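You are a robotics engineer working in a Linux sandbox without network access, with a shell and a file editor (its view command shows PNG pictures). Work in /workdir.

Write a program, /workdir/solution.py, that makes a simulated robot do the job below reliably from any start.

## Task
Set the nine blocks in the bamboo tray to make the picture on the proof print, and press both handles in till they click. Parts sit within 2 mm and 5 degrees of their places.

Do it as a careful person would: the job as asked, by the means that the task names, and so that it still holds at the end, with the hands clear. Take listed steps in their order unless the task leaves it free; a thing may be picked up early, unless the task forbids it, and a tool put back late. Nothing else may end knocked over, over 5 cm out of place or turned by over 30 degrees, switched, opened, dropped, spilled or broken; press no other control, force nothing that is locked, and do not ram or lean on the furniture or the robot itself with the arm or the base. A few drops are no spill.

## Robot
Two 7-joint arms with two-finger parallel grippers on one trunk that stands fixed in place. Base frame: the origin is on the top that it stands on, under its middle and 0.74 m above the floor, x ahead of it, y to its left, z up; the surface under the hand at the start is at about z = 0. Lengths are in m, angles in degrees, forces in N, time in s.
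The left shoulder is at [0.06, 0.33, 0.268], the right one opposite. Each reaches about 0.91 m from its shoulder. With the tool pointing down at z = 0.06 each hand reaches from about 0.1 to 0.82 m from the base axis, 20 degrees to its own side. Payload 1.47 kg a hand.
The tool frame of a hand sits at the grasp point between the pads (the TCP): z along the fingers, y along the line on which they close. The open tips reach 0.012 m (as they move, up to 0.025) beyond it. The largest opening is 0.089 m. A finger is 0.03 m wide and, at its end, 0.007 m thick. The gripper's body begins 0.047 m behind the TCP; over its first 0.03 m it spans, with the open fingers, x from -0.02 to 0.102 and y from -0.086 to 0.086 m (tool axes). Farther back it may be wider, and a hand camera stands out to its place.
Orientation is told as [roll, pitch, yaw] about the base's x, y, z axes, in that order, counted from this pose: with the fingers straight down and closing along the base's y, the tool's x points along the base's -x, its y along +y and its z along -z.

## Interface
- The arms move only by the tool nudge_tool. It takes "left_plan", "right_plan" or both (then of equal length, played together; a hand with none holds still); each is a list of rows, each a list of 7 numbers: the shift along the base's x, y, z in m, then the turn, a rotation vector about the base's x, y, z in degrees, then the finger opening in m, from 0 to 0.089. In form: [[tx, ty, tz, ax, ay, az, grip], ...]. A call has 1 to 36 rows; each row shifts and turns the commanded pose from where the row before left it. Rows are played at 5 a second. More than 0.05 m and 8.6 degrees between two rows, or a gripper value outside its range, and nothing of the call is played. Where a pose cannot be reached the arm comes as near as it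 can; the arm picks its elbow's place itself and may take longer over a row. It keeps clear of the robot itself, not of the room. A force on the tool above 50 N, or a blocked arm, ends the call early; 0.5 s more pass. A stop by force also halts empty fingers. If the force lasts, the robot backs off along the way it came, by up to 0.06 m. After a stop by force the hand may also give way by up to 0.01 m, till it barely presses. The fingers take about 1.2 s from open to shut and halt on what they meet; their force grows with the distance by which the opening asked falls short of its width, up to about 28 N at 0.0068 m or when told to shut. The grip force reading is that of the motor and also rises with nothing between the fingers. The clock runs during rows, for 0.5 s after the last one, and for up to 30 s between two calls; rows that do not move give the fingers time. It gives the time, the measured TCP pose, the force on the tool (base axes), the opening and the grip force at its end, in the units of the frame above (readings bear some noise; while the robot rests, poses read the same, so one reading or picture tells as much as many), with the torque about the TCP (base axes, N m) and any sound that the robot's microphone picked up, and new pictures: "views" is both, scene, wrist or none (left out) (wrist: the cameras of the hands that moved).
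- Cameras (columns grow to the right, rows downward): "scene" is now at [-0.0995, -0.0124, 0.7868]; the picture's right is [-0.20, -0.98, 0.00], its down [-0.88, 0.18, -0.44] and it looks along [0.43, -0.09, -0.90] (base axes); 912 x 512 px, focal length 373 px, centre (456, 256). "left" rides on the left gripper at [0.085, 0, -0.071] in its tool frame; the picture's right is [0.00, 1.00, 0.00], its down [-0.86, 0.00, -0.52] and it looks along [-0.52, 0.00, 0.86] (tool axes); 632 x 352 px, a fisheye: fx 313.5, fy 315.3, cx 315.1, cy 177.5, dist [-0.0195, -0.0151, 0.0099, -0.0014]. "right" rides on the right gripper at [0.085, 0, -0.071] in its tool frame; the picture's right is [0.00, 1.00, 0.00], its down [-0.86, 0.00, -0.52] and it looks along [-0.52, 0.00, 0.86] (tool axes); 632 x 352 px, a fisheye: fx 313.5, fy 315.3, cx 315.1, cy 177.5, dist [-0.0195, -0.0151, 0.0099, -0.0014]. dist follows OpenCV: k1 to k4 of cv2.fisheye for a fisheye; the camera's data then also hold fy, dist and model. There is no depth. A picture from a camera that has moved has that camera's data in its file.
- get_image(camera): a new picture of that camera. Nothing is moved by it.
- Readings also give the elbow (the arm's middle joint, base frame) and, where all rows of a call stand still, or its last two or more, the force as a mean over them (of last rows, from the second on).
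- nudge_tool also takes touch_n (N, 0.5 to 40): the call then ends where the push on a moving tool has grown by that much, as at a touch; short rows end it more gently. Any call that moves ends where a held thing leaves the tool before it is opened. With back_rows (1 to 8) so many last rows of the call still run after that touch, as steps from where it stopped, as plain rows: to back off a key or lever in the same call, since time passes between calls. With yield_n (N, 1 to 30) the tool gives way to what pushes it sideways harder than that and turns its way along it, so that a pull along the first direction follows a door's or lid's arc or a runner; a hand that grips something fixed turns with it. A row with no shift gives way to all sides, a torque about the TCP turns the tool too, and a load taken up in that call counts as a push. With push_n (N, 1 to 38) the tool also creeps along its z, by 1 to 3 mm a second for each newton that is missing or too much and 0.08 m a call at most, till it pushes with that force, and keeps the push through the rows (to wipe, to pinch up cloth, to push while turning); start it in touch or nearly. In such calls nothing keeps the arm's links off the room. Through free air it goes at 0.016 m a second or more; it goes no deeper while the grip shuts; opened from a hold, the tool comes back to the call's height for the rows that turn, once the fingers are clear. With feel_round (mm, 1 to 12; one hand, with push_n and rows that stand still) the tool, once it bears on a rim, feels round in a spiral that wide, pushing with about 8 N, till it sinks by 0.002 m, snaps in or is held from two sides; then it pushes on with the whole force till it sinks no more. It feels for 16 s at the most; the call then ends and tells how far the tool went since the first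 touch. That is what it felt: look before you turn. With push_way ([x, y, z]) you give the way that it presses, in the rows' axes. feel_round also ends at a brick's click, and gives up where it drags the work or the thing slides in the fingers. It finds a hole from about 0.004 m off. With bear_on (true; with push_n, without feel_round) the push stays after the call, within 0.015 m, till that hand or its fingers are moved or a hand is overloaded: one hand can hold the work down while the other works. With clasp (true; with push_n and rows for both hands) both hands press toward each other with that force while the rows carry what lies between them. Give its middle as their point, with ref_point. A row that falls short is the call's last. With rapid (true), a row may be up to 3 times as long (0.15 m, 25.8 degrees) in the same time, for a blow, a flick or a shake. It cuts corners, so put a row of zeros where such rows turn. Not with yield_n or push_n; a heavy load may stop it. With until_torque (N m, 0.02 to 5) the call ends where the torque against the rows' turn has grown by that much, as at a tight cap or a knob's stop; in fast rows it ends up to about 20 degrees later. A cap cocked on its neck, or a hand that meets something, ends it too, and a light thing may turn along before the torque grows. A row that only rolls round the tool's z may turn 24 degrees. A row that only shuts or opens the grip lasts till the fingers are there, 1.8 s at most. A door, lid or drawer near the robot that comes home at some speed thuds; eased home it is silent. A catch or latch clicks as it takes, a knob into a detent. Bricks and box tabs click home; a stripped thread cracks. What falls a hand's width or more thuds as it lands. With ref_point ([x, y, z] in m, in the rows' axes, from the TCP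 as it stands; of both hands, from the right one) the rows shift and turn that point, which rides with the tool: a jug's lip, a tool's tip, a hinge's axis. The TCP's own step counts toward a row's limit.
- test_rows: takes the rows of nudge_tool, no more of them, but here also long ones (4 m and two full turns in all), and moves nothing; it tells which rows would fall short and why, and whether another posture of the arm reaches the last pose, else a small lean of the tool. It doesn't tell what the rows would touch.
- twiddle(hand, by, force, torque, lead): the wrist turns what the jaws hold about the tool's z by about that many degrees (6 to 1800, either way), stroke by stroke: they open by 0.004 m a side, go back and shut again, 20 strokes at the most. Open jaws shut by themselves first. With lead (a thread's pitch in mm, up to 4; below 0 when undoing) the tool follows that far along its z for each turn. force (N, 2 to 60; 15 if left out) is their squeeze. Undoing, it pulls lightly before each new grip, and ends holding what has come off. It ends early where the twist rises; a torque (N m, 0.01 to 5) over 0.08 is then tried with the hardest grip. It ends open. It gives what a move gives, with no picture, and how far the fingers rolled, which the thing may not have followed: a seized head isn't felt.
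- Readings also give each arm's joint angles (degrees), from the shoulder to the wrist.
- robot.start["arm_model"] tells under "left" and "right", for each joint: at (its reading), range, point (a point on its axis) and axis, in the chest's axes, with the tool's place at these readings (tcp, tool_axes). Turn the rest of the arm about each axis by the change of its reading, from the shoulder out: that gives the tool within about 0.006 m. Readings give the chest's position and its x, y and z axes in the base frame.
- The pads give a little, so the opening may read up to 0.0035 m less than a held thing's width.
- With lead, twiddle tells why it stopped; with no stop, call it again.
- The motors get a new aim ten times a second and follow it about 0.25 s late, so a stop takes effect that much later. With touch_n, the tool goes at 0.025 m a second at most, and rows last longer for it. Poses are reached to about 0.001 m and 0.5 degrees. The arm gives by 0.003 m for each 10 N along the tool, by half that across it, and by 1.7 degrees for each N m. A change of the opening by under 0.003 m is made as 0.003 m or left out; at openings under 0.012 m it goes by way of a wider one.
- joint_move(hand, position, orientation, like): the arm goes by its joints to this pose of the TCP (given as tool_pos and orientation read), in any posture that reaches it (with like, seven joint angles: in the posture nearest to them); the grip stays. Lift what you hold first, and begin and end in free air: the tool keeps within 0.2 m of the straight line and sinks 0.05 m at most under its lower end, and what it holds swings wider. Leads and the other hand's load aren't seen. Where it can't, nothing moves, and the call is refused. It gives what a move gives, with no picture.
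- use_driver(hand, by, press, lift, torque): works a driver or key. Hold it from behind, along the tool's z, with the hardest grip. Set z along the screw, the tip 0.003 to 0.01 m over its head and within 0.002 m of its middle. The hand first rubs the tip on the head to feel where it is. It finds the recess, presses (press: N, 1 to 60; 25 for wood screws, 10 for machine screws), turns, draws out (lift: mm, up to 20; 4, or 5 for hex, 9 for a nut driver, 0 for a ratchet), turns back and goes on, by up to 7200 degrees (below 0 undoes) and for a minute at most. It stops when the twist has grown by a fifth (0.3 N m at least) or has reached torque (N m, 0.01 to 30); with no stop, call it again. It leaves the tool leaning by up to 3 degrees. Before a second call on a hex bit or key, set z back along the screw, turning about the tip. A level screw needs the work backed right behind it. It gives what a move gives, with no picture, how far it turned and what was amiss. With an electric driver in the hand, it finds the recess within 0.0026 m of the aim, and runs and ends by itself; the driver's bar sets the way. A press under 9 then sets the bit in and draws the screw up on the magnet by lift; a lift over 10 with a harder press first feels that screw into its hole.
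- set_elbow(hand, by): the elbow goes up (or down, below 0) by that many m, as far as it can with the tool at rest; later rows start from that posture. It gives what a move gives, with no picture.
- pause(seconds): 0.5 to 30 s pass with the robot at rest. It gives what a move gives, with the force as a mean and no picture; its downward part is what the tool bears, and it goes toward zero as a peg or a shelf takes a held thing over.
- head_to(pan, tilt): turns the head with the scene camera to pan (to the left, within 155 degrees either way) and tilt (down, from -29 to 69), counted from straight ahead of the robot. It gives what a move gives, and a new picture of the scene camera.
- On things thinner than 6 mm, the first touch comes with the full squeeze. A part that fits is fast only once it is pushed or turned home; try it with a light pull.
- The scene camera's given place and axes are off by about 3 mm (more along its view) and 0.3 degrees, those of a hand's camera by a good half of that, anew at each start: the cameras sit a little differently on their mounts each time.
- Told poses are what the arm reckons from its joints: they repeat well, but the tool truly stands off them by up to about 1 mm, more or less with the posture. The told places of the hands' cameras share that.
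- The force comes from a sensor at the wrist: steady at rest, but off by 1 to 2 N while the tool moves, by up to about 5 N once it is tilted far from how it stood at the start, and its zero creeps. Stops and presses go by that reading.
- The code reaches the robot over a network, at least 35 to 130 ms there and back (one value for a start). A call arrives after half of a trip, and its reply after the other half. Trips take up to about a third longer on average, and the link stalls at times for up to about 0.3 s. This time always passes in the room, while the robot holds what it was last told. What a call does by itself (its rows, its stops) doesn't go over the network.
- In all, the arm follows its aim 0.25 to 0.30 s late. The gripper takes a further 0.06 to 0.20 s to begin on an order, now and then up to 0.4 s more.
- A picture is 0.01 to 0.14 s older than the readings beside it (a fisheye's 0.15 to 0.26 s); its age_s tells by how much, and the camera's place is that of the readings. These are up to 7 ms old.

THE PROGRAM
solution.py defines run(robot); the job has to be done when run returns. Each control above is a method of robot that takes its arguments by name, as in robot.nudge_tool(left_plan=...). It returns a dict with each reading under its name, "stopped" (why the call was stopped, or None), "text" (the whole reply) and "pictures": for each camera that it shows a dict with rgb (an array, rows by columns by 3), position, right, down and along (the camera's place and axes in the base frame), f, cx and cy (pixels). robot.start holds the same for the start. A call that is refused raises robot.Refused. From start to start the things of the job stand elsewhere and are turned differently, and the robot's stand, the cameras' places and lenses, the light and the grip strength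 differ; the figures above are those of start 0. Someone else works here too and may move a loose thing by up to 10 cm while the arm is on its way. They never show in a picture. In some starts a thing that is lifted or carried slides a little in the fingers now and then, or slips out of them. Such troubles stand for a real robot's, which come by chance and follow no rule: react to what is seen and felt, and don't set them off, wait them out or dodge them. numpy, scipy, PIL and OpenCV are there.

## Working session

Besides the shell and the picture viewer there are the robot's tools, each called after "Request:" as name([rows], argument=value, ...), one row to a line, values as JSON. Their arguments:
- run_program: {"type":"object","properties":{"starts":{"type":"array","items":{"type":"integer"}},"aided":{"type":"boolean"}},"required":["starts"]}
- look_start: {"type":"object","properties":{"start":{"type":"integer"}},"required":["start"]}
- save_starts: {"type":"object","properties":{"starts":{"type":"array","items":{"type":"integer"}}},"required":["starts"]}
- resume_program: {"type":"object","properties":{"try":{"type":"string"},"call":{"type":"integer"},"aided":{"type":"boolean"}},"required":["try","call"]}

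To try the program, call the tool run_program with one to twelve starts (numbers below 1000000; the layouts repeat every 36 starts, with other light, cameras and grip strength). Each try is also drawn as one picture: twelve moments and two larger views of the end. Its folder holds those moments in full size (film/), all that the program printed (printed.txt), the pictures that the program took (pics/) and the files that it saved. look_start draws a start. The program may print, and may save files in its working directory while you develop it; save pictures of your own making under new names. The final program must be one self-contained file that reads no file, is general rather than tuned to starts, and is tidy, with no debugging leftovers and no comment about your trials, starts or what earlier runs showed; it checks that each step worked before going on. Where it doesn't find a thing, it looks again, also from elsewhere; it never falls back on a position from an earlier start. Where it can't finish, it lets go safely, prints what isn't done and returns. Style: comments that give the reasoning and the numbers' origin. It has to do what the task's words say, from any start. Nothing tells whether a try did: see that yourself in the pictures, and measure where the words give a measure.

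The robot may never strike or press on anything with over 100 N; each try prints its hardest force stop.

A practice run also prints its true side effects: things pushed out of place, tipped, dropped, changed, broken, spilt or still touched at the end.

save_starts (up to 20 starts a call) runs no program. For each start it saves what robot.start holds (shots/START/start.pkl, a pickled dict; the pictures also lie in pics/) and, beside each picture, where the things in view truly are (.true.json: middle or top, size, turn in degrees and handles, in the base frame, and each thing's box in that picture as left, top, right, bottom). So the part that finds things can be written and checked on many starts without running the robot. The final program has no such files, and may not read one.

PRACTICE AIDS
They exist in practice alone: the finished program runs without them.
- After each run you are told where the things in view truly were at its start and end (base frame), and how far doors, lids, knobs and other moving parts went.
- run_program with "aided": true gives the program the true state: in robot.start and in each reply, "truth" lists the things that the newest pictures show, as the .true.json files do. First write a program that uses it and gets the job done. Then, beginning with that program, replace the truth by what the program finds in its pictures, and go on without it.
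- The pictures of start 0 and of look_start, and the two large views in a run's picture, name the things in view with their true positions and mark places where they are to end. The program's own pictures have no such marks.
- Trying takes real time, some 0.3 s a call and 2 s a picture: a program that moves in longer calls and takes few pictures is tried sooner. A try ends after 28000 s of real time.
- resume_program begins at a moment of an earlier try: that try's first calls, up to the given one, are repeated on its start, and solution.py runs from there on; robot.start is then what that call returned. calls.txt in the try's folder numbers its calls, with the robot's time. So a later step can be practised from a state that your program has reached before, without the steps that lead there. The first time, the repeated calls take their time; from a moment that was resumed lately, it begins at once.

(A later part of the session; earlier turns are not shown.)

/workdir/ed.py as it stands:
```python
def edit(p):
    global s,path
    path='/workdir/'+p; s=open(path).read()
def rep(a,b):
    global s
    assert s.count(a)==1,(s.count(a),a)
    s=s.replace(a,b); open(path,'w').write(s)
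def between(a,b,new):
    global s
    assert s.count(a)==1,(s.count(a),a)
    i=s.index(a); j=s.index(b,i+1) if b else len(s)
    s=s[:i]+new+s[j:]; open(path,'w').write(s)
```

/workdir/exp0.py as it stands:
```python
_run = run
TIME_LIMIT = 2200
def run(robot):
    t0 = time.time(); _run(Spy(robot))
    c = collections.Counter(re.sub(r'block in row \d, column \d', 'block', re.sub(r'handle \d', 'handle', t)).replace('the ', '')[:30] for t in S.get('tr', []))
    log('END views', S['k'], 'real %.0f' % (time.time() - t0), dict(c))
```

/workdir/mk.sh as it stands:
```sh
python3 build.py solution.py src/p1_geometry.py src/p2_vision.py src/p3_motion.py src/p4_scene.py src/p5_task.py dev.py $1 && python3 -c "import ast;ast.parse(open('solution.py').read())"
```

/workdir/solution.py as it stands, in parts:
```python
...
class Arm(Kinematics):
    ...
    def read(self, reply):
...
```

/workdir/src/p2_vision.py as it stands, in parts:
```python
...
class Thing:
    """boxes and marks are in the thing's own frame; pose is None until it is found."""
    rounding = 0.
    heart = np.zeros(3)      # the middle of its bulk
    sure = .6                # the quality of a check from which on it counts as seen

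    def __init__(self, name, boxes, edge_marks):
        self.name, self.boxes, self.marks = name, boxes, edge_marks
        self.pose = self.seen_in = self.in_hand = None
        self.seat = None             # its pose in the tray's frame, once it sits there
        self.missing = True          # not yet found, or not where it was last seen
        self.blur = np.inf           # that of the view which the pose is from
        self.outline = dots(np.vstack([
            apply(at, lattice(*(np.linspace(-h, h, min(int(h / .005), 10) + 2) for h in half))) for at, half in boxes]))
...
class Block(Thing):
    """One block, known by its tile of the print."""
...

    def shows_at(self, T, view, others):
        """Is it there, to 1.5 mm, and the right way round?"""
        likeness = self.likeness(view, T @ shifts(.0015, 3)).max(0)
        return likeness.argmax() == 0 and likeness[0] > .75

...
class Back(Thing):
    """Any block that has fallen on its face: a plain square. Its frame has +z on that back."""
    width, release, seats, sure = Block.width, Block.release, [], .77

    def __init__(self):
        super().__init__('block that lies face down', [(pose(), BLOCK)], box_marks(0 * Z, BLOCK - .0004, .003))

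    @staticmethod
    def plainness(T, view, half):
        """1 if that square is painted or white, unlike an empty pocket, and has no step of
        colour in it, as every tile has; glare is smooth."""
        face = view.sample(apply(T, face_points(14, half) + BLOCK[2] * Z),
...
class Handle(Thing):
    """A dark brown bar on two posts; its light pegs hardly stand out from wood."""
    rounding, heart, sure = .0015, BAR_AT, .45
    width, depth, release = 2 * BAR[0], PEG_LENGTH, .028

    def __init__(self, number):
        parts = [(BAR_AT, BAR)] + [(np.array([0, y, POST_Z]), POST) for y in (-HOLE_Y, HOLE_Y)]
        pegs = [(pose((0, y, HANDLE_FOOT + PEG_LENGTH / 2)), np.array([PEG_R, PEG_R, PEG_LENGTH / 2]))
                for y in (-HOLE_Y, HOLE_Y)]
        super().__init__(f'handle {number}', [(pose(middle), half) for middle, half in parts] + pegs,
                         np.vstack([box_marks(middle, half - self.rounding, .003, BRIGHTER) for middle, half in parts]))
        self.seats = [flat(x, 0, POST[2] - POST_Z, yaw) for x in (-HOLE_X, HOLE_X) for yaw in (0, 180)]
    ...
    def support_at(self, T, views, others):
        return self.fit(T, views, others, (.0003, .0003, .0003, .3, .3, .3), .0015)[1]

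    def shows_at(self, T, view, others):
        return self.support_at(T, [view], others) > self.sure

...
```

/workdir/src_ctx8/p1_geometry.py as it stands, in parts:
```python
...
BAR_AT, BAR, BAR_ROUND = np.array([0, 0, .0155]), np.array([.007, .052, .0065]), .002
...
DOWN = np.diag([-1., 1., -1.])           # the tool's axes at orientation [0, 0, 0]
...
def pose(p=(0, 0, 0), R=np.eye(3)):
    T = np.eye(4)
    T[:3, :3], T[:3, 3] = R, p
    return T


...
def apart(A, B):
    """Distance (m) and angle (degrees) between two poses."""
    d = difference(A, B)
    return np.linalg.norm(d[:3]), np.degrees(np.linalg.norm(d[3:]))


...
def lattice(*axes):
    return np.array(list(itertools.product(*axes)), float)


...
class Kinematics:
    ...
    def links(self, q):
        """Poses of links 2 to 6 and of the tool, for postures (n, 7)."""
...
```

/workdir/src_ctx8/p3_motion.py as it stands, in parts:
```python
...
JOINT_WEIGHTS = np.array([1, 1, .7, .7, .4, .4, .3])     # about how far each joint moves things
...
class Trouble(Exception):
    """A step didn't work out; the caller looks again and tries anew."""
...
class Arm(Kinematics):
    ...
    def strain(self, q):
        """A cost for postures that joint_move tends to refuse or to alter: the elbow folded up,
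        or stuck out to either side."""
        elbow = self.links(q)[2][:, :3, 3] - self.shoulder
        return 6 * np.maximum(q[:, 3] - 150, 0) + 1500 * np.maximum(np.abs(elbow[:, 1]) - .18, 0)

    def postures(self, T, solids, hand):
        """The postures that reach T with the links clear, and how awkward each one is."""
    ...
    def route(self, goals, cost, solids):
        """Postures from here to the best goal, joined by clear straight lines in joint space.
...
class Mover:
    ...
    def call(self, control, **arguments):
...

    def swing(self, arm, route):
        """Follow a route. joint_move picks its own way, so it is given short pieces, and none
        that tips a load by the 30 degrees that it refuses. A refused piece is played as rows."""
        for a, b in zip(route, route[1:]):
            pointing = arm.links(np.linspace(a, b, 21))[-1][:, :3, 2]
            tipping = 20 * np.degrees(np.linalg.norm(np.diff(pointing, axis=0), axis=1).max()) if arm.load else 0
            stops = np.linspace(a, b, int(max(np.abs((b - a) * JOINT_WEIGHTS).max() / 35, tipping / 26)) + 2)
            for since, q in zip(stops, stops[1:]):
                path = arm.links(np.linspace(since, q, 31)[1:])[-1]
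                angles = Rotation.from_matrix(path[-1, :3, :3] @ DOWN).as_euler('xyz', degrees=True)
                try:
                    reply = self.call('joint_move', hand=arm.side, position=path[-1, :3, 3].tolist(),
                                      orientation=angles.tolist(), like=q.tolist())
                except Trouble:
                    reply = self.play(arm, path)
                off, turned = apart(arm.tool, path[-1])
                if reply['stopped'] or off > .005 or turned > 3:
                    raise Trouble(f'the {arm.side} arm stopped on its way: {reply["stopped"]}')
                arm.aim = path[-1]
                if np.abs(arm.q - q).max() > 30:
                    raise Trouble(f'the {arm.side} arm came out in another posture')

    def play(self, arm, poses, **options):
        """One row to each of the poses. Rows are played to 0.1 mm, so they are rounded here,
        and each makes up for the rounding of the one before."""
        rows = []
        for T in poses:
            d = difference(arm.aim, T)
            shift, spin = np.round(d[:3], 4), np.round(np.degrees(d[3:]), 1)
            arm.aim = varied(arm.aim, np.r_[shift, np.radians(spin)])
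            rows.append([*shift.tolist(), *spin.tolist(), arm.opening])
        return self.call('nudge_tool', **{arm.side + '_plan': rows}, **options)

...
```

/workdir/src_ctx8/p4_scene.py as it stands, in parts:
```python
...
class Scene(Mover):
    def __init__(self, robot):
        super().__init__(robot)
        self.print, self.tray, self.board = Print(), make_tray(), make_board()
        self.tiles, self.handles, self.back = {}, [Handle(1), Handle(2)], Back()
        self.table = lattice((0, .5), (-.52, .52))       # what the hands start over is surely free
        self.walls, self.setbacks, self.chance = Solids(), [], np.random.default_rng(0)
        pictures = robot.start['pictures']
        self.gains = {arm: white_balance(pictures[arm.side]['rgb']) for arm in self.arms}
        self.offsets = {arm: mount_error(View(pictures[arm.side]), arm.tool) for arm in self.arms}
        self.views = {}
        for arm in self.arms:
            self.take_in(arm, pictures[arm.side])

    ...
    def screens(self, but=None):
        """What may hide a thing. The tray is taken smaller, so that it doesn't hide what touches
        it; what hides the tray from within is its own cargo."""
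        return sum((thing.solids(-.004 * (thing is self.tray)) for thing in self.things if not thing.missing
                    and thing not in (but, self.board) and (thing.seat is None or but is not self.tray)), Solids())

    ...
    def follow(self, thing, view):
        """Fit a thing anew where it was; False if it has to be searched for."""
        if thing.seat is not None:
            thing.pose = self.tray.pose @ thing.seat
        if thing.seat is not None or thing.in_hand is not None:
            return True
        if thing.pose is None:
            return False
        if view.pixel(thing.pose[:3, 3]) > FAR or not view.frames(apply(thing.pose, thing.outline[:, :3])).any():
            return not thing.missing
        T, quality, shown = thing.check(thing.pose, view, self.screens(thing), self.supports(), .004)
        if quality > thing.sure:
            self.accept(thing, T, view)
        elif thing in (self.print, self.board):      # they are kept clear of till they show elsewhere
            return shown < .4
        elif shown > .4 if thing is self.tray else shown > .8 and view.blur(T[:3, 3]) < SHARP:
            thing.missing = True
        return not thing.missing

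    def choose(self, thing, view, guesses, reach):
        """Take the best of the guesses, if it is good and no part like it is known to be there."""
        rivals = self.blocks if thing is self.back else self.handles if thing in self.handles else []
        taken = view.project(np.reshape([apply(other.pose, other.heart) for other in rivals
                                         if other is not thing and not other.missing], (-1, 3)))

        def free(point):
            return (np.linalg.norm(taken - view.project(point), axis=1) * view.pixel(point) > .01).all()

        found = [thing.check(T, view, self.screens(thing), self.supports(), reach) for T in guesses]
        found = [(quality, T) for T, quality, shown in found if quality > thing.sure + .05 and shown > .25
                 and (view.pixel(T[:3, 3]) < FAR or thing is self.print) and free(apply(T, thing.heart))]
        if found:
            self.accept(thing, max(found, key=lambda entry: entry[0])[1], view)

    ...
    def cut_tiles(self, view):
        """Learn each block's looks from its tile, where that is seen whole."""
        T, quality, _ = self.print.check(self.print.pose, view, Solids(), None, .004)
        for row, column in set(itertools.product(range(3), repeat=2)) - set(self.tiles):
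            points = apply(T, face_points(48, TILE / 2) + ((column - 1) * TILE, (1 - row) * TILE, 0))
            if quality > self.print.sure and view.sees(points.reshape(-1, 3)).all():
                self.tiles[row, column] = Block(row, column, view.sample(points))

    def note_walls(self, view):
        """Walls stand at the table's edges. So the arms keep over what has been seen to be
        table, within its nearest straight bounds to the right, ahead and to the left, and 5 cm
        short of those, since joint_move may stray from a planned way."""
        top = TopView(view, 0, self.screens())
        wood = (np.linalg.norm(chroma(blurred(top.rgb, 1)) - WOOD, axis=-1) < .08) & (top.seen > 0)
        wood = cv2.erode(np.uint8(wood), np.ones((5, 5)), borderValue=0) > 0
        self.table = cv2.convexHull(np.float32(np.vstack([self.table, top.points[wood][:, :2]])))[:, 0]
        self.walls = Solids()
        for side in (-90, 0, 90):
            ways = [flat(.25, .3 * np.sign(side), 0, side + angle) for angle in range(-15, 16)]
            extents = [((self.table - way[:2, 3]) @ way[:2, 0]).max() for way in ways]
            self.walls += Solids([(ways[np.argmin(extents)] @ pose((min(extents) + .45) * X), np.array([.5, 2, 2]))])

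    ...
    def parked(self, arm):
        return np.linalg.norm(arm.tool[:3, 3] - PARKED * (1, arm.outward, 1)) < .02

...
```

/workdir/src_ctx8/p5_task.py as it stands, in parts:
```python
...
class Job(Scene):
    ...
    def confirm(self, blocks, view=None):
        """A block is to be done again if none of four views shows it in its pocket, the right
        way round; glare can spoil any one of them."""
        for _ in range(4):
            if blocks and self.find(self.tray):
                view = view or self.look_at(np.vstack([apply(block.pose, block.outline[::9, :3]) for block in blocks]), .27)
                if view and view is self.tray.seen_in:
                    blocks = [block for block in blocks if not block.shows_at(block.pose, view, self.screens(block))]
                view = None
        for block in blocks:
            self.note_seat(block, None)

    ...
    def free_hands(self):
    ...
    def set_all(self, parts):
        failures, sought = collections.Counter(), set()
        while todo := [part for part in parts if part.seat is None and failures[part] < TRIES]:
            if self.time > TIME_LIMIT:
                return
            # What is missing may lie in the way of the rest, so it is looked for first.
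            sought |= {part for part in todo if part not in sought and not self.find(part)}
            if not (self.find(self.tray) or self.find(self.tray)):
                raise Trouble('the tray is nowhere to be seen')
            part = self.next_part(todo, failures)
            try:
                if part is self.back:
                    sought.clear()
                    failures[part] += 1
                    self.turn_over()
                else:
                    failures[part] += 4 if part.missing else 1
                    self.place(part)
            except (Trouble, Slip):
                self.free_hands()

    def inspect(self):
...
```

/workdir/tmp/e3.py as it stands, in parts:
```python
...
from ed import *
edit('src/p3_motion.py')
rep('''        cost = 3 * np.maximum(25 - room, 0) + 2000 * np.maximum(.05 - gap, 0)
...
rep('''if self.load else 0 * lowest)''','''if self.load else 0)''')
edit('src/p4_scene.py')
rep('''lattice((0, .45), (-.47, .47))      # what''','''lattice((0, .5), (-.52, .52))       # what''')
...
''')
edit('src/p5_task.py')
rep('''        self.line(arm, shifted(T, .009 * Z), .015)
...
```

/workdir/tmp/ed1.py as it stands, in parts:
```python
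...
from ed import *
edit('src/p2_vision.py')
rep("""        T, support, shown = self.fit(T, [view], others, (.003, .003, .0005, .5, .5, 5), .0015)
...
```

```bash
cd /workdir && grep -n "sure\|shows_at" src/*.py | cut -c1-170; cat > tmp/ed2.py <<'E'
import sys; sys.path.insert(0,'.')
from ed import *
edit('src/p2_vision.py')
rep("""    sure = .6                # the quality of a check from which on it counts as seen
""","""    sure, kept = .65, .6     # the quality of a check that counts as a find, and as seen again where it was
""")
rep("    width, release, seats, sure = Block.width, Block.release, [], .77\n","    width, release, seats = Block.width, Block.release, []\n    sure, kept = .82, .77\n")
rep("    rounding, heart, sure = .0015, BAR_AT, .45\n","    rounding, heart = .0015, BAR_AT\n    sure, kept = .5, .36\n")
rep("""    def shows_at(self, T, view, others):
        return self.support_at(T, [view], others) > self.sure

""","")
rep("    def shows_at(self, T, view, others):","    def shows_at(self, T, view):")
edit('src/p4_scene.py')
rep("        if quality > thing.sure:\n","        if quality > thing.kept:\n")
rep("quality > thing.sure + .05 and","quality > thing.sure and")
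rep("quality > self.print.sure and","quality > self.print.kept and")
# walls
rep("""        self.table = lattice((0, .5), (-.52, .52))       # what the hands start over is surely free
""","""        self.table = lattice((0, .5), (-.56, .56))       # the arms start over this much, so it is free
""")
rep("""        table, within its nearest straight bounds to the right, ahead and to the left, and 5 cm
        short of those, since joint_move may stray from a planned way.\"\"\"""","""        table, within its nearest straight bounds to the right, ahead and to the left. They keep
        short of those, since joint_move may stray from a planned way, the elbows most of all.\"\"\"""")
rep("        for side in (-90, 0, 90):\n","        for side, short in ((-90, .09), (0, .05), (90, .09)):\n")
rep("pose((min(extents) + .45) * X)","pose((min(extents) - short + .5) * X)")
edit('src/p3_motion.py')
rep("""        \"\"\"A cost for postures that joint_move tends to refuse or to alter: the elbow folded up,
        or stuck out to either side.\"\"\"
        elbow = self.links(q)[2][:, :3, 3] - self.shoulder
        return 6 * np.maximum(q[:, 3] - 150, 0) + 1500 * np.maximum(np.abs(elbow[:, 1]) - .18, 0)
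""","""        \"\"\"A cost for postures that joint_move tends to refuse or to alter: the elbow folded up,
        stuck out to either side, or low.\"\"\"
        elbow = self.links(q)[2][:, :3, 3] - self.shoulder
        return (6 * np.maximum(q[:, 3] - 150, 0) + 1500 * np.maximum(np.abs(elbow[:, 1]) - .18, 0)
                + .6 * np.maximum(np.abs(q[:, 1]) - 50, 0) ** 2)
""")
between("    def swing(self, arm, route):","    def play(",'''    def swing(self, arm, route):
        """Follow a route. joint_move picks its own way, so it is given short pieces, and none
        that tips a load by the 30 degrees that it refuses."""
        for a, b in zip(route, route[1:]):
            pointing = arm.links(np.linspace(a, b, 21))[-1][:, :3, 2]
            tipping = 20 * np.degrees(np.linalg.norm(np.diff(pointing, axis=0), axis=1).max()) if arm.load else 0
            stops = np.linspace(a, b, int(max(np.abs((b - a) * JOINT_WEIGHTS).max() / 35, tipping / 26)) + 2)
            for since, q in zip(stops, stops[1:]):
                if stopped := self.turn_joints(arm, since, q)['stopped']:
                    self.turn_joints(arm, arm.q, since)      # away from what it met, the way it came
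                    raise Trouble(f'the {arm.side} arm was stopped on its way: {stopped}')
                T = arm.links(q)[-1][0]
                off, turned = apart(arm.tool, T)
                if off > .005 or turned > 3 or np.abs(arm.q - q).max() > 30:
                    raise Trouble(f'the {arm.side} arm did not come out as planned')
                arm.aim = T

    def turn_joints(self, arm, since, q):
        """From one posture to the next. Where joint_move refuses that, it is played as rows."""
        path = arm.links(np.linspace(since, q, 31)[1:])[-1]
        angles = Rotation.from_matrix(path[-1, :3, :3] @ DOWN).as_euler('xyz', degrees=True)
        try:
            return self.call('joint_move', hand=arm.side, position=path[-1, :3, 3].tolist(),
                             orientation=angles.tolist(), like=q.tolist())
        except Trouble:
            return self.play(arm, path)

''')
edit('src/p5_task.py')
rep("block.shows_at(block.pose, view, self.screens(block))","block.shows_at(block.pose, view)")
rep("""            except (Trouble, Slip):
                self.free_hands()
""","""            except Slip:
                self.free_hands()
            except Trouble:
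                self.setbacks += [(arm, arm.tool) for arm in self.arms if not self.parked(arm)]
                self.free_hands()
""")
E
python3 tmp/ed2.py; cat ed.py; sed -n 262,290p src/p5_task.py
```

```text
src/p1_geometry.py:15:# The parts, in m, as measured in rectified close-up pictures
src/p2_vision.py:205:    sure = .6                # the quality of a check from which on it counts as seen
src/p2_vision.py:484:    def shows_at(self, T, view, others):
src/p2_vision.py:514:    width, release, seats, sure = Block.width, Block.release, [], .77
src/p2_vision.py:574:    rounding, heart, sure = .0015, BAR_AT, .45
src/p2_vision.py:638:    def shows_at(self, T, view, others):
src/p2_vision.py:639:        return self.support_at(T, [view], others) > self.sure
src/p4_scene.py:22:        self.table = lattice((0, .5), (-.52, .52))       # what the hands start over is surely free
src/p4_scene.py:123:        if quality > thing.sure:
src/p4_scene.py:141:        found = [(quality, T) for T, quality, shown in found if quality > thing.sure + .05 and shown > .25
src/p4_scene.py:165:            if quality > self.print.sure and view.sees(points.reshape(-1, 3)).all():
src/p5_task.py:482:                    blocks = [block for block in blocks if not block.shows_at(block.pose, view, self.screens(block))]
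def edit(p):
    global s,path
    path='/workdir/'+p; s=open(path).read()
def rep(a,b):
    global s
    assert s.count(a)==1,(s.count(a),a)
    s=s.replace(a,b); open(path,'w').write(s)
def between(a,b,new):
    global s
    assert s.count(a)==1,(s.count(a),a)
    i=s.index(a); j=s.index(b,i+1) if b else len(s)
    s=s[:i]+new+s[j:]; open(path,'w').write(s)
            H = flat(x, y, 0, yaw + 90 + 90 * giver.outward) @ turn(Y, roll) @ frame
            H = shifted(H, (CRUISE + .005 - min(self.lowest(arm, H @ at) for arm, at, _, _ in hands)) * Z)
            cost = 3000 * H[2, 3] + 20 * max(tilt(-(H @ at)[:3, 2]) for _, at, _, _ in hands)
            for arm, at, hand, room in hands:
                if cost + USUAL_EFFORT < best[0]:
                    T = H @ at
                    cost += arm.effort(*arm.approach([T @ pose(-.07 * Z), T], room, hand)) + self.shun(arm, T)
                    cost += 1e4 * max(.04 - self.clearance(T, hand, -T[:3, 2], room), 0)
                else:
                    cost = np.inf
            best = min(best, (cost, H @ held), key=lambda option: option[0])
        if best[1] is None:
            raise Trouble('there is no room for a handover')
        return best[1]

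    def hand_over(self, giver):
        """A lying handle is taken from its side, a face-down block from its back, and with that
        grasp it can't be set down the right way up. So the other hand takes it by its top."""
        taker, part = self.other(giver), giver.load
        taken, opening = taking_grasp(part, part.in_hand), part.width + .016
        T = self.meeting(giver, taken)
        self.go(giver, T, T @ pose(-.07 * Z))
        self.go(taker, part.pose @ taken @ pose(-.07 * Z), part.pose @ taken)
        self.grip(taker, opening)
        self.fit_load(giver, self.snap(taker))
        taken = taking_grasp(part, part.in_hand)
        if taken is None:
            raise Trouble(f'the {part.name} has shifted in the fingers')
        self.close_on(taker, part, Grasp(0, taken, opening, taken))
```

```bash
cd /workdir && sh mk.sh exp0.py && python3 - <<'E'
import re,ast
src=open('solution.py').read()
print(len(src.split('\n')))
E
```

```text
2242
```

Request:
run_program(starts=[69,74,92,36,39,44,46,47,48,49,50,51], aided=true)

```text
start 69: the program ran to its end; ended at 1249 s after 755 calls; force stops 0; side effects: none; picture: runs/028_start69/film.png
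truly, at the start (base frame, m): bamboo tray middle [0.271, 0.005, 0.019], turned 78.0 degrees; blue picture block middle [0.465, -0.253, 0.006], turned -83.0 degrees; white picture block middle [0.196, 0.219, 0.017], turned 0.0 degrees; yellow picture block middle [0.495, 0.265, 0.006], turned 21.0 degrees; green picture block middle [0.259, -0.199, 0.017], turned 176.0 degrees; red picture block middle [0.496, 0.18, 0.006], turned 157.0 degrees; orange picture block middle [0.346, 0.333, 0.017], turned 47.0 degrees; teal picture block middle [0.119, -0.094, 0.006], turned -91.0 degrees; purple picture block middle [0.375, 0.232, 0.017], turned 67.0 degrees; pink picture block middle [0.298, 0.23, 0.017], turned 142.0 degrees; tray handle middle [0.169, -0.238, 0.018], turned 152.0 degrees; tray handle middle [0.263, -0.39, 0.007], turned 71.0 degrees; proof print middle [0.622, -0.042, 0.133], turned -90.0 degrees; picture work board middle [0.289, -0.004, 0.011], turned -93.0 degrees; white printed t-shirt middle [0.236, 0.666, 0.024], its own corners (two of the hem, then the upper outer ends) [[0.229, 0.695, 0.001], [0.217, 0.673, 0.001], [0.259, 0.616, 0.001], [0.155, 0.682, 0.007]], the middle of its top edge [0.297, 0.666, 0.01], 23% lying open
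truly, at the end (base frame, m): bamboo tray middle [0.271, 0.006, 0.019], turned 78.0 degrees; blue picture block middle [0.341, 0.052, 0.029], turned -101.0 degrees; white picture block middle [0.329, -0.007, 0.029], turned -102.0 degrees; yellow picture block middle [0.318, -0.065, 0.029], turned -102.0 degrees; green picture block middle [0.284, 0.065, 0.029], turned -101.0 degrees; red picture block middle [0.272, 0.005, 0.029], turned -102.0 degrees; orange picture block middle [0.259, -0.054, 0.029], turned -101.0 degrees; teal picture block middle [0.225, 0.076, 0.029], turned -101.0 degrees; purple picture block middle [0.212, 0.017, 0.029], turned -102.0 degrees; pink picture block middle [0.2, -0.041, 0.029], turned -101.0 degrees; tray handle middle [0.293, 0.111, 0.041], turned -101.0 degrees; tray handle middle [0.249, -0.1, 0.041], turned 78.0 degrees
Done: the nine blocks make the picture, and both handles have clicked home.

start 74: the program ran to its end; ended at 1004 s after 635 calls; force stops 0; side effects: none; picture: runs/028_start74/film.png
truly, at the start (base frame, m): bamboo tray middle [0.321, -0.129, 0.019], turned -90.0 degrees; blue picture block middle [0.445, -0.404, 0.015], turned -133.0 degrees; white picture block middle [0.388, 0.128, 0.017], turned -90.0 degrees; yellow picture block middle [0.465, 0.16, 0.012], turned -101.0 degrees; green picture block middle [0.173, -0.275, 0.013], turned 23.0 degrees; red picture block middle [0.356, 0.214, 0.017], turned 11.0 degrees; orange picture block middle [0.233, 0.128, 0.017], turned 79.0 degrees; teal picture block middle [0.34, -0.498, 0.012], turned -75.0 degrees; purple picture block middle [0.323, 0.042, 0.017], turned -113.0 degrees; pink picture block middle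 [0.089, 0.056, 0.006], turned 46.0 degrees; tray handle middle [0.494, -0.321, 0.007], turned 92.0 degrees; tray handle middle [0.216, -0.447, 0.018], turned -173.0 degrees; proof print middle [0.607, -0.062, 0.133], turned -97.0 degrees; picture work board middle [0.316, -0.129, 0.011], turned -90.0 degrees
truly, at the end (base frame, m): bamboo tray middle [0.321, -0.129, 0.019], turned -90.0 degrees; blue picture block middle [0.382, -0.069, 0.029], turned -90.0 degrees; white picture block middle [0.381, -0.13, 0.029], turned -90.0 degrees; yellow picture block middle [0.381, -0.19, 0.029], turned -91.0 degrees; green picture block middle [0.322, -0.07, 0.029], turned -91.0 degrees; red picture block middle [0.321, -0.129, 0.029], turned -90.0 degrees; orange picture block middle [0.321, -0.19, 0.029], turned -90.0 degrees; teal picture block middle [0.262, -0.069, 0.029], turned -90.0 degrees; purple picture block middle [0.26, -0.129, 0.029], turned -90.0 degrees; pink picture block middle [0.261, -0.189, 0.029], turned -90.0 degrees; tray handle middle [0.322, -0.021, 0.041], turned 90.0 degrees; tray handle middle [0.32, -0.237, 0.041], turned 90.0 degrees; white printed t-shirt middle [0.236, 0.566, 0.024], its own corners (two of the hem, then the upper outer ends) [[0.229, 0.595, 0.001], [0.217, 0.573, 0.001], [0.259, 0.516, 0.001], [0.155, 0.582, 0.007]], the middle of its top edge [0.297, 0.566, 0.01], 23% lying open
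Done: the nine blocks make the picture, and both handles have clicked home.

start 92: the program ran to its end; ended at 993 s after 631 calls; force stops 0; side effects: none; picture: runs/028_start92/film.png
truly, at the start (base frame, m): bamboo tray middle [0.33, -0.092, 0.019], turned -92.0 degrees; blue picture block middle [0.208, -0.414, 0.017], turned 147.0 degrees; white picture block middle [0.139, 0.132, 0.006], turned -158.0 degrees; yellow picture block middle [0.454, 0.278, 0.006], turned 89.0 degrees; green picture block middle [0.307, -0.294, 0.017], turned 103.0 degrees; red picture block middle [0.486, 0.112, 0.011], turned -112.0 degrees; orange picture block middle [0.125, 0.043, 0.006], turned -50.0 degrees; teal picture block middle [0.416, -0.345, 0.017], turned -45.0 degrees; purple picture block middle [0.163, 0.218, 0.006], turned -126.0 degrees; pink picture block middle [0.385, 0.085, 0.017], turned 7.0 degrees; tray handle middle [0.453, -0.238, 0.016], turned 0.0 degrees; tray handle middle [0.153, -0.177, 0.013], turned -148.0 degrees; picture work board middle [0.325, -0.092, 0.011], turned -92.0 degrees; proof print middle [0.61, -0.12, 0.133], turned -96.0 degrees
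truly, at the end (base frame, m): bamboo tray middle [0.33, -0.092, 0.019], turned -92.0 degrees; blue picture block middle [0.393, -0.034, 0.029], turned -92.0 degrees; white picture block middle [0.391, -0.094, 0.029], turned -92.0 degrees; yellow picture block middle [0.388, -0.154, 0.029], turned -92.0 degrees; green picture block middle [0.332, -0.032, 0.029], turned -92.0 degrees; red picture block middle [0.331, -0.093, 0.029], turned -92.0 degrees; orange picture block middle [0.329, -0.152, 0.029], turned -92.0 degrees; teal picture block middle [0.272, -0.03, 0.029], turned -91.0 degrees; purple picture block middle [0.271, -0.089, 0.029], turned -93.0 degrees; pink picture block middle [0.268, -0.15, 0.029], turned -92.0 degrees; tray handle middle [0.326, -0.2, 0.041], turned 88.0 degrees; tray handle middle [0.335, 0.016, 0.041], turned -92.0 degrees; white printed t-shirt middle [0.236, 0.565, 0.024], its own corners (two of the hem, then the upper outer ends) [[0.229, 0.595, 0.001], [0.217, 0.573, 0.001], [0.26, 0.516, 0.001], [0.156, 0.581, 0.007]], the middle of its top edge [0.297, 0.566, 0.01], 23% lying open
Done: the nine blocks make the picture, and both handles have clicked home.

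start 36: the program ran to its end; ended at 1130 s after 663 calls; force stops 0; side effects: none; picture: runs/028_start36/film.png
truly, at the start (base frame, m): bamboo tray middle [0.265, -0.05, 0.019], turned -90.0 degrees; blue picture block middle [-0.009, -0.202, 0.006], turned 151.0 degrees; white picture block middle [0.315, 0.131, 0.017], turned -159.0 degrees; yellow picture block middle [0.222, 0.151, 0.017], turned -47.0 degrees; green picture block middle [0.243, -0.212, 0.017], turned 83.0 degrees; red picture block middle [0.418, 0.148, 0.006], turned -171.0 degrees; orange picture block middle [0.145, 0.125, 0.017], turned 13.0 degrees; teal picture block middle [0.297, -0.472, 0.006], turned 91.0 degrees; purple picture block middle [0.206, 0.303, 0.016], turned -63.0 degrees; pink picture block middle [0.291, 0.259, 0.017], turned -5.0 degrees; tray handle middle [0.198, -0.44, 0.013], turned -57.0 degrees; tray handle middle [0.346, -0.308, 0.018], turned 15.0 degrees; proof print middle [0.556, 0.012, 0.133], turned -90.0 degrees; picture work board middle [0.26, -0.05, 0.011], turned -90.0 degrees; white printed t-shirt middle [0.186, 0.616, 0.024], its own corners (two of the hem, then the upper outer ends) [[0.179, 0.645, 0.001], [0.167, 0.623, 0.001], [0.209, 0.566, 0.001], [0.105, 0.632, 0.007]], the middle of its top edge [0.247, 0.616, 0.01], 23% lying open
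truly, at the end (base frame, m): bamboo tray middle [0.265, -0.05, 0.019], turned -90.0 degrees; blue picture block middle [0.326, 0.01, 0.029], turned -90.0 degrees; white picture block middle [0.325, -0.05, 0.029], turned -90.0 degrees; yellow picture block middle [0.326, -0.109, 0.029], turned -90.0 degrees; green picture block middle [0.265, 0.011, 0.029], turned -90.0 degrees; red picture block middle [0.265, -0.05, 0.029], turned -90.0 degrees; orange picture block middle [0.266, -0.11, 0.029], turned -90.0 degrees; teal picture block middle [0.205, 0.011, 0.029], turned -90.0 degrees; purple picture block middle [0.206, -0.051, 0.029], turned -90.0 degrees; pink picture block middle [0.206, -0.111, 0.029], turned -90.0 degrees; tray handle middle [0.265, 0.058, 0.041], turned 90.0 degrees; tray handle middle [0.265, -0.158, 0.041], turned -90.0 degrees
truly, parts that move: room light switch turns from -7 (shut) to 7 (open) degrees: 7 at the start, 7 to 7 on the way, 7 at the end
Done: the nine blocks make the picture, and both handles have clicked home.

start 39: the program ran to its end; ended at 912 s after 580 calls; force stops 0; side effects: none; picture: runs/028_start39/film.png
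truly, at the start (base frame, m): bamboo tray middle [0.276, 0.011, 0.019], turned 19.0 degrees; blue picture block middle [0.052, -0.19, 0.006], turned 62.0 degrees; white picture block middle [0.287, 0.393, 0.006], turned 127.0 degrees; yellow picture block middle [0.426, 0.34, 0.017], turned 33.0 degrees; green picture block middle [0.493, -0.231, 0.006], turned 71.0 degrees; red picture block middle [0.501, 0.183, 0.006], turned 16.0 degrees; orange picture block middle [0.291, 0.301, 0.017], turned -122.0 degrees; teal picture block middle [0.242, -0.172, 0.017], turned 102.0 degrees; purple picture block middle [0.311, 0.224, 0.017], turned 32.0 degrees; pink picture block middle [0.126, 0.203, 0.006], turned 108.0 degrees; tray handle middle [0.257, -0.377, 0.011], turned -75.0 degrees; tray handle middle [0.257, -0.241, 0.033], turned 104.0 degrees; proof print middle [0.621, -0.032, 0.133], turned -89.0 degrees; white printed t-shirt middle [0.236, 0.666, 0.024], its own corners (two of the hem, then the upper outer ends) [[0.229, 0.695, 0.001], [0.217, 0.673, 0.001], [0.259, 0.616, 0.001], [0.155, 0.682, 0.007]], the middle of its top edge [0.297, 0.666, 0.01], 23% lying open; picture work board middle [0.31, 0.0, 0.011], turned -90.0 degrees
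truly, at the end (base frame, m): bamboo tray middle [0.276, 0.011, 0.019], turned 19.0 degrees; blue picture block middle [0.353, -0.026, 0.029], turned -160.0 degrees; white picture block middle [0.296, -0.045, 0.029], turned -161.0 degrees; yellow picture block middle [0.239, -0.066, 0.029], turned -161.0 degrees; green picture block middle [0.333, 0.03, 0.029], turned -161.0 degrees; red picture block middle [0.276, 0.011, 0.029], turned -160.0 degrees; orange picture block middle [0.219, -0.009, 0.029], turned -161.0 degrees; teal picture block middle [0.313, 0.087, 0.029], turned -161.0 degrees; purple picture block middle [0.256, 0.067, 0.029], turned -161.0 degrees; pink picture block middle [0.2, 0.047, 0.029], turned -161.0 degrees; tray handle middle [0.378, 0.047, 0.041], turned -161.0 degrees; tray handle middle [0.174, -0.025, 0.041], turned -161.0 degrees
Done: the nine blocks make the picture, and both handles have clicked home.

start 44: the program ran to its end; ended at 941 s after 644 calls; force stops 0; side effects: none; picture: runs/028_start44/film.png
truly, at the start (base frame, m): bamboo tray middle [0.315, -0.15, 0.019], turned -90.0 degrees; blue picture block middle [0.387, -0.35, 0.017], turned -162.0 degrees; white picture block middle [0.518, 0.121, 0.006], turned 51.0 degrees; yellow picture block middle [0.39, 0.092, 0.017], turned -108.0 degrees; green picture block middle [0.183, -0.398, 0.017], turned -141.0 degrees; red picture block middle [0.168, 0.048, 0.013], turned 73.0 degrees; orange picture block middle [0.264, 0.14, 0.017], turned 29.0 degrees; teal picture block middle [0.257, -0.528, 0.012], turned 157.0 degrees; purple picture block middle [0.463, -0.03, 0.006], turned 171.0 degrees; pink picture block middle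 [0.09, -0.225, 0.006], turned -162.0 degrees; tray handle middle [0.458, -0.306, 0.014], turned -13.0 degrees; tray handle middle [0.388, -0.467, 0.018], turned -33.0 degrees; proof print middle [0.62, -0.165, 0.133], turned -88.0 degrees; picture work board middle [0.31, -0.15, 0.011], turned -90.0 degrees
truly, at the end (base frame, m): bamboo tray middle [0.315, -0.15, 0.019], turned -90.0 degrees; blue picture block middle [0.375, -0.09, 0.029], turned -90.0 degrees; white picture block middle [0.375, -0.15, 0.029], turned -90.0 degrees; yellow picture block middle [0.375, -0.21, 0.029], turned -90.0 degrees; green picture block middle [0.316, -0.09, 0.029], turned -90.0 degrees; red picture block middle [0.315, -0.15, 0.029], turned -90.0 degrees; orange picture block middle [0.315, -0.209, 0.029], turned -90.0 degrees; teal picture block middle [0.256, -0.09, 0.029], turned -90.0 degrees; purple picture block middle [0.255, -0.15, 0.029], turned -89.0 degrees; pink picture block middle [0.255, -0.21, 0.029], turned -90.0 degrees; tray handle middle [0.315, -0.258, 0.041], turned -90.0 degrees; tray handle middle [0.315, -0.042, 0.041], turned -90.0 degrees; white printed t-shirt middle [0.236, 0.516, 0.024], its own corners (two of the hem, then the upper outer ends) [[0.229, 0.545, 0.001], [0.217, 0.523, 0.001], [0.259, 0.466, 0.001], [0.156, 0.532, 0.007]], the middle of its top edge [0.297, 0.516, 0.01], 23% lying open; picture work board middle [0.31, -0.15, 0.011], turned -90.0 degrees
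Done: the nine blocks make the picture, and both handles have clicked home.

start 46: the program ran to its end; ended at 1065 s after 687 calls; force stops 0; side effects: none; picture: runs/028_start46/film.png
truly, at the start (base frame, m): bamboo tray middle [0.346, -0.037, 0.019], turned -90.0 degrees; blue picture block middle [0.447, -0.223, 0.017], turned 175.0 degrees; white picture block middle [0.339, 0.26, 0.017], turned 111.0 degrees; yellow picture block middle [0.416, 0.184, 0.017], turned 104.0 degrees; green picture block middle [0.259, -0.318, 0.017], turned -96.0 degrees; red picture block middle [0.446, 0.306, 0.017], turned 18.0 degrees; orange picture block middle [0.051, 0.162, 0.006], turned -77.0 degrees; teal picture block middle [0.194, -0.186, 0.012], turned 68.0 degrees; purple picture block middle [0.152, 0.211, 0.006], turned 142.0 degrees; pink picture block middle [0.341, 0.168, 0.017], turned -172.0 degrees; tray handle middle [0.204, -0.311, 0.013], turned -180.0 degrees; tray handle middle [0.308, -0.437, 0.007], turned -42.0 degrees; proof print middle [0.594, 0.022, 0.133], turned -95.0 degrees; picture work board middle [0.341, -0.037, 0.011], turned -90.0 degrees
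truly, at the end (base frame, m): bamboo tray middle [0.346, -0.037, 0.019], turned -90.0 degrees; blue picture block middle [0.406, 0.024, 0.029], turned -90.0 degrees; white picture block middle [0.406, -0.037, 0.029], turned -89.0 degrees; yellow picture block middle [0.407, -0.097, 0.029], turned -90.0 degrees; green picture block middle [0.346, 0.023, 0.029], turned -90.0 degrees; red picture block middle [0.346, -0.036, 0.029], turned -90.0 degrees; orange picture block middle [0.346, -0.096, 0.029], turned -90.0 degrees; teal picture block middle [0.286, 0.023, 0.029], turned -90.0 degrees; purple picture block middle [0.286, -0.037, 0.029], turned -90.0 degrees; pink picture block middle [0.286, -0.097, 0.029], turned -90.0 degrees; tray handle middle [0.347, -0.145, 0.041], turned 90.0 degrees; tray handle middle [0.346, 0.071, 0.041], turned -90.0 degrees
Done: the nine blocks make the picture, and both handles have clicked home.

start 47: the program ran to its end; ended at 1005 s after 655 calls; force stops 0; side effects: none; picture: runs/028_start47/film.png
truly, at the start (base frame, m): bamboo tray middle [0.302, -0.001, 0.019], turned 93.0 degrees; blue picture block middle [0.118, -0.18, 0.006], turned -77.0 degrees; white picture block middle [0.1, 0.176, 0.006], turned 97.0 degrees; yellow picture block middle [0.39, 0.185, 0.017], turned -87.0 degrees; green picture block middle [0.416, -0.295, 0.017], turned -126.0 degrees; red picture block middle [0.456, 0.214, 0.012], turned -176.0 degrees; orange picture block middle [0.425, 0.286, 0.017], turned -83.0 degrees; teal picture block middle [0.333, -0.183, 0.017], turned 137.0 degrees; purple picture block middle [0.351, 0.356, 0.015], turned 2.0 degrees; pink picture block middle [0.219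, 0.267, 0.017], turned -1.0 degrees; tray handle middle [0.472, -0.2, 0.007], turned -1.0 degrees; tray handle middle [0.222, -0.359, 0.016], turned -90.0 degrees; proof print middle [0.614, -0.021, 0.133], turned -93.0 degrees; picture work board middle [0.31, 0.0, 0.011], turned -90.0 degrees; white printed t-shirt middle [0.236, 0.666, 0.024], its own corners (two of the hem, then the upper outer ends) [[0.229, 0.695, 0.001], [0.217, 0.673, 0.001], [0.259, 0.616, 0.001], [0.155, 0.682, 0.007]], the middle of its top edge [0.297, 0.666, 0.01], 23% lying open
truly, at the end (base frame, m): bamboo tray middle [0.302, -0.001, 0.019], turned 93.0 degrees; blue picture block middle [0.359, 0.062, 0.029], turned -87.0 degrees; white picture block middle [0.362, 0.002, 0.029], turned -87.0 degrees; yellow picture block middle [0.365, -0.058, 0.029], turned -87.0 degrees; green picture block middle [0.299, 0.058, 0.029], turned -87.0 degrees; red picture block middle [0.302, -0.001, 0.029], turned -86.0 degrees; orange picture block middle [0.306, -0.061, 0.029], turned -87.0 degrees; teal picture block middle [0.239, 0.056, 0.029], turned -87.0 degrees; purple picture block middle [0.242, -0.005, 0.029], turned -86.0 degrees; pink picture block middle [0.246, -0.065, 0.029], turned -87.0 degrees; tray handle middle [0.296, 0.107, 0.041], turned -87.0 degrees; tray handle middle [0.308, -0.109, 0.041], turned 93.0 degrees
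Done: the nine blocks make the picture, and both handles have clicked home.

start 48: the program ran to its end; ended at 1021 s after 641 calls; force stops 0; side effects: none; picture: runs/028_start48/film.png
truly, at the start (base frame, m): bamboo tray middle [0.315, -0.1, 0.019], turned -90.0 degrees; blue picture block middle [0.356, -0.285, 0.017], turned 147.0 degrees; white picture block middle [0.475, 0.122, 0.006], turned 160.0 degrees; yellow picture block middle [0.379, 0.28, 0.012], turned -143.0 degrees; green picture block middle [0.19, -0.345, 0.017], turned 26.0 degrees; red picture block middle [0.283, 0.156, 0.017], turned 178.0 degrees; orange picture block middle [0.107, 0.077, 0.006], turned 16.0 degrees; teal picture block middle [0.146, -0.2, 0.006], turned -45.0 degrees; purple picture block middle [0.213, 0.102, 0.017], turned 133.0 degrees; pink picture block middle [0.372, 0.12, 0.017], turned -164.0 degrees; tray handle middle [0.447, -0.296, 0.015], turned -27.0 degrees; tray handle middle [0.243, -0.469, 0.014], turned -63.0 degrees; picture work board middle [0.31, -0.1, 0.011], turned -90.0 degrees; proof print middle [0.608, -0.135, 0.133], turned -91.0 degrees; white printed t-shirt middle [0.236, 0.566, 0.024], its own corners (two of the hem, then the upper outer ends) [[0.229, 0.595, 0.001], [0.217, 0.573, 0.001], [0.259, 0.516, 0.001], [0.155, 0.582, 0.007]], the middle of its top edge [0.297, 0.566, 0.01], 23% lying open
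truly, at the end (base frame, m): bamboo tray middle [0.315, -0.1, 0.019], turned -90.0 degrees; blue picture block middle [0.375, -0.039, 0.029], turned -90.0 degrees; white picture block middle [0.375, -0.1, 0.029], turned -89.0 degrees; yellow picture block middle [0.376, -0.16, 0.029], turned -90.0 degrees; green picture block middle [0.316, -0.039, 0.029], turned -90.0 degrees; red picture block middle [0.316, -0.1, 0.029], turned -90.0 degrees; orange picture block middle [0.315, -0.159, 0.029], turned -90.0 degrees; teal picture block middle [0.255, -0.04, 0.029], turned -90.0 degrees; purple picture block middle [0.255, -0.1, 0.029], turned -90.0 degrees; pink picture block middle [0.255, -0.16, 0.029], turned -90.0 degrees; tray handle middle [0.315, -0.208, 0.041], turned -90.0 degrees; tray handle middle [0.315, 0.008, 0.041], turned -90.0 degrees; white printed t-shirt middle [0.236, 0.566, 0.024], its own corners (two of the hem, then the upper outer ends) [[0.229, 0.595, 0.001], [0.217, 0.573, 0.001], [0.259, 0.516, 0.001], [0.155, 0.582, 0.007]], the middle of its top edge [0.297, 0.566, 0.01], 23% lying open
Done: the nine blocks make the picture, and both handles have clicked home.

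start 49: the program ran to its end; ended at 898 s after 568 calls; force stops 0; side effects: none; picture: runs/028_start49/film.png
truly, at the start (base frame, m): bamboo tray middle [0.315, 0.1, 0.019], turned -90.0 degrees; blue picture block middle [0.371, -0.062, 0.017], turned 173.0 degrees; white picture block middle [0.174, 0.393, 0.014], turned 10.0 degrees; yellow picture block middle [0.359, 0.464, 0.013], turned -72.0 degrees; green picture block middle [0.13, -0.134, 0.006], turned -177.0 degrees; red picture block middle [0.482, 0.409, 0.006], turned -124.0 degrees; orange picture block middle [0.113, 0.02, 0.006], turned -152.0 degrees; teal picture block middle [0.24, -0.104, 0.017], turned 82.0 degrees; purple picture block middle [0.457, 0.278, 0.012], turned -162.0 degrees; pink picture block middle [0.214, 0.323, 0.017], turned -4.0 degrees; tray handle middle [0.423, -0.178, 0.018], turned -3.0 degrees; tray handle middle [0.326, -0.251, 0.028], turned -77.0 degrees; proof print middle [0.612, 0.083, 0.133], turned -90.0 degrees; picture work board middle [0.31, 0.1, 0.011], turned -90.0 degrees; white printed t-shirt middle [0.236, 0.765, 0.024], its own corners (two of the hem, then the upper outer ends) [[0.229, 0.795, 0.001], [0.217, 0.773, 0.001], [0.26, 0.716, 0.001], [0.156, 0.781, 0.007]], the middle of its top edge [0.297, 0.766, 0.01], 23% lying open
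truly, at the end (base frame, m): bamboo tray middle [0.315, 0.1, 0.019], turned -90.0 degrees; blue picture block middle [0.376, 0.161, 0.029], turned -90.0 degrees; white picture block middle [0.375, 0.1, 0.029], turned -90.0 degrees; yellow picture block middle [0.376, 0.04, 0.029], turned -90.0 degrees; green picture block middle [0.315, 0.16, 0.029], turned -90.0 degrees; red picture block middle [0.315, 0.1, 0.029], turned -91.0 degrees; orange picture block middle [0.315, 0.04, 0.029], turned -90.0 degrees; teal picture block middle [0.256, 0.16, 0.029], turned -89.0 degrees; purple picture block middle [0.254, 0.1, 0.029], turned -90.0 degrees; pink picture block middle [0.255, 0.041, 0.029], turned -90.0 degrees; tray handle middle [0.315, 0.208, 0.041], turned -90.0 degrees; tray handle middle [0.315, -0.008, 0.041], turned -90.0 degrees
Done: the nine blocks make the picture, and both handles have clicked home.

start 50: the program ran to its end; ended at 1095 s after 736 calls; force stops 0; side effects: none; picture: runs/028_start50/film.png
truly, at the start (base frame, m): bamboo tray middle [0.315, 0.0, 0.019], turned -90.0 degrees; blue picture block middle [0.342, -0.198, 0.017], turned -180.0 degrees; white picture block middle [0.44, 0.338, 0.016], turned -133.0 degrees; yellow picture block middle [0.386, 0.243, 0.017], turned -108.0 degrees; green picture block middle [0.132, -0.219, 0.006], turned -34.0 degrees; red picture block middle [0.278, 0.332, 0.017], turned 177.0 degrees; orange picture block middle [0.529, 0.164, 0.006], turned 53.0 degrees; teal picture block middle [0.22, -0.36, 0.014], turned -84.0 degrees; purple picture block middle [0.342, 0.356, 0.015], turned 97.0 degrees; pink picture block middle [0.263, 0.258, 0.017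], turned -53.0 degrees; tray handle middle [0.139, -0.113, 0.013], turned -146.0 degrees; tray handle middle [0.39, -0.383, 0.013], turned -90.0 degrees; proof print middle [0.593, -0.049, 0.133], turned -80.0 degrees; picture work board middle [0.31, 0.0, 0.011], turned -90.0 degrees
truly, at the end (base frame, m): bamboo tray middle [0.315, 0.0, 0.019], turned -90.0 degrees; blue picture block middle [0.375, 0.06, 0.029], turned -90.0 degrees; white picture block middle [0.375, 0.0, 0.029], turned -90.0 degrees; yellow picture block middle [0.375, -0.06, 0.029], turned -90.0 degrees; green picture block middle [0.315, 0.06, 0.029], turned -90.0 degrees; red picture block middle [0.315, 0.0, 0.029], turned -90.0 degrees; orange picture block middle [0.315, -0.06, 0.029], turned -90.0 degrees; teal picture block middle [0.255, 0.06, 0.029], turned -89.0 degrees; purple picture block middle [0.256, 0.001, 0.029], turned -90.0 degrees; pink picture block middle [0.255, -0.06, 0.029], turned -90.0 degrees; tray handle middle [0.315, 0.108, 0.041], turned 90.0 degrees; tray handle middle [0.315, -0.108, 0.041], turned -90.0 degrees
Done: the nine blocks make the picture, and both handles have clicked home.

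start 51: the program ran to its end; ended at 882 s after 596 calls; force stops 0; side effects: none; picture: runs/028_start51/film.png
truly, at the start (base frame, m): bamboo tray middle [0.277, -0.026, 0.019], turned -1.0 degrees; blue picture block middle [0.431, -0.261, 0.006], turned 55.0 degrees; white picture block middle [0.232, 0.279, 0.017], turned -99.0 degrees; yellow picture block middle [0.477, 0.214, 0.006], turned 166.0 degrees; green picture block middle [0.161, -0.239, 0.017], turned 139.0 degrees; red picture block middle [0.388, 0.274, 0.017], turned 147.0 degrees; orange picture block middle [0.187, 0.187, 0.017], turned 41.0 degrees; teal picture block middle [0.286, -0.203, 0.017], turned 97.0 degrees; purple picture block middle [0.313, 0.283, 0.017], turned 167.0 degrees; pink picture block middle [0.349, 0.152, 0.017], turned 148.0 degrees; tray handle middle [0.288, -0.323, 0.035], turned 9.0 degrees; tray handle middle [0.156, -0.17, 0.018], turned 179.0 degrees; proof print middle [0.602, 0.001, 0.133], turned -87.0 degrees; picture work board middle [0.281, -0.042, 0.011], turned -95.0 degrees; white printed t-shirt middle [0.236, 0.666, 0.024], its own corners (two of the hem, then the upper outer ends) [[0.229, 0.695, 0.001], [0.217, 0.673, 0.001], [0.259, 0.616, 0.001], [0.155, 0.682, 0.007]], the middle of its top edge [0.297, 0.666, 0.01], 23% lying open
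truly, at the end (base frame, m): bamboo tray middle [0.277, -0.026, 0.019], turned -1.0 degrees; blue picture block middle [0.218, 0.035, 0.029], turned -1.0 degrees; white picture block middle [0.279, 0.034, 0.029], turned -1.0 degrees; yellow picture block middle [0.339, 0.033, 0.029], turned -1.0 degrees; green picture block middle [0.217, -0.025, 0.029], turned -1.0 degrees; red picture block middle [0.277, -0.026, 0.029], turned -2.0 degrees; orange picture block middle [0.337, -0.027, 0.029], turned -1.0 degrees; teal picture block middle [0.216, -0.084, 0.029], turned -1.0 degrees; purple picture block middle [0.276, -0.086, 0.029], turned -2.0 degrees; pink picture block middle [0.337, -0.087, 0.029], turned -1.0 degrees; tray handle middle [0.169, -0.024, 0.041], turned -1.0 degrees; tray handle middle [0.385, -0.028, 0.041], turned 179.0 degrees
Done: the nine blocks make the picture, and both handles have clicked home.
```

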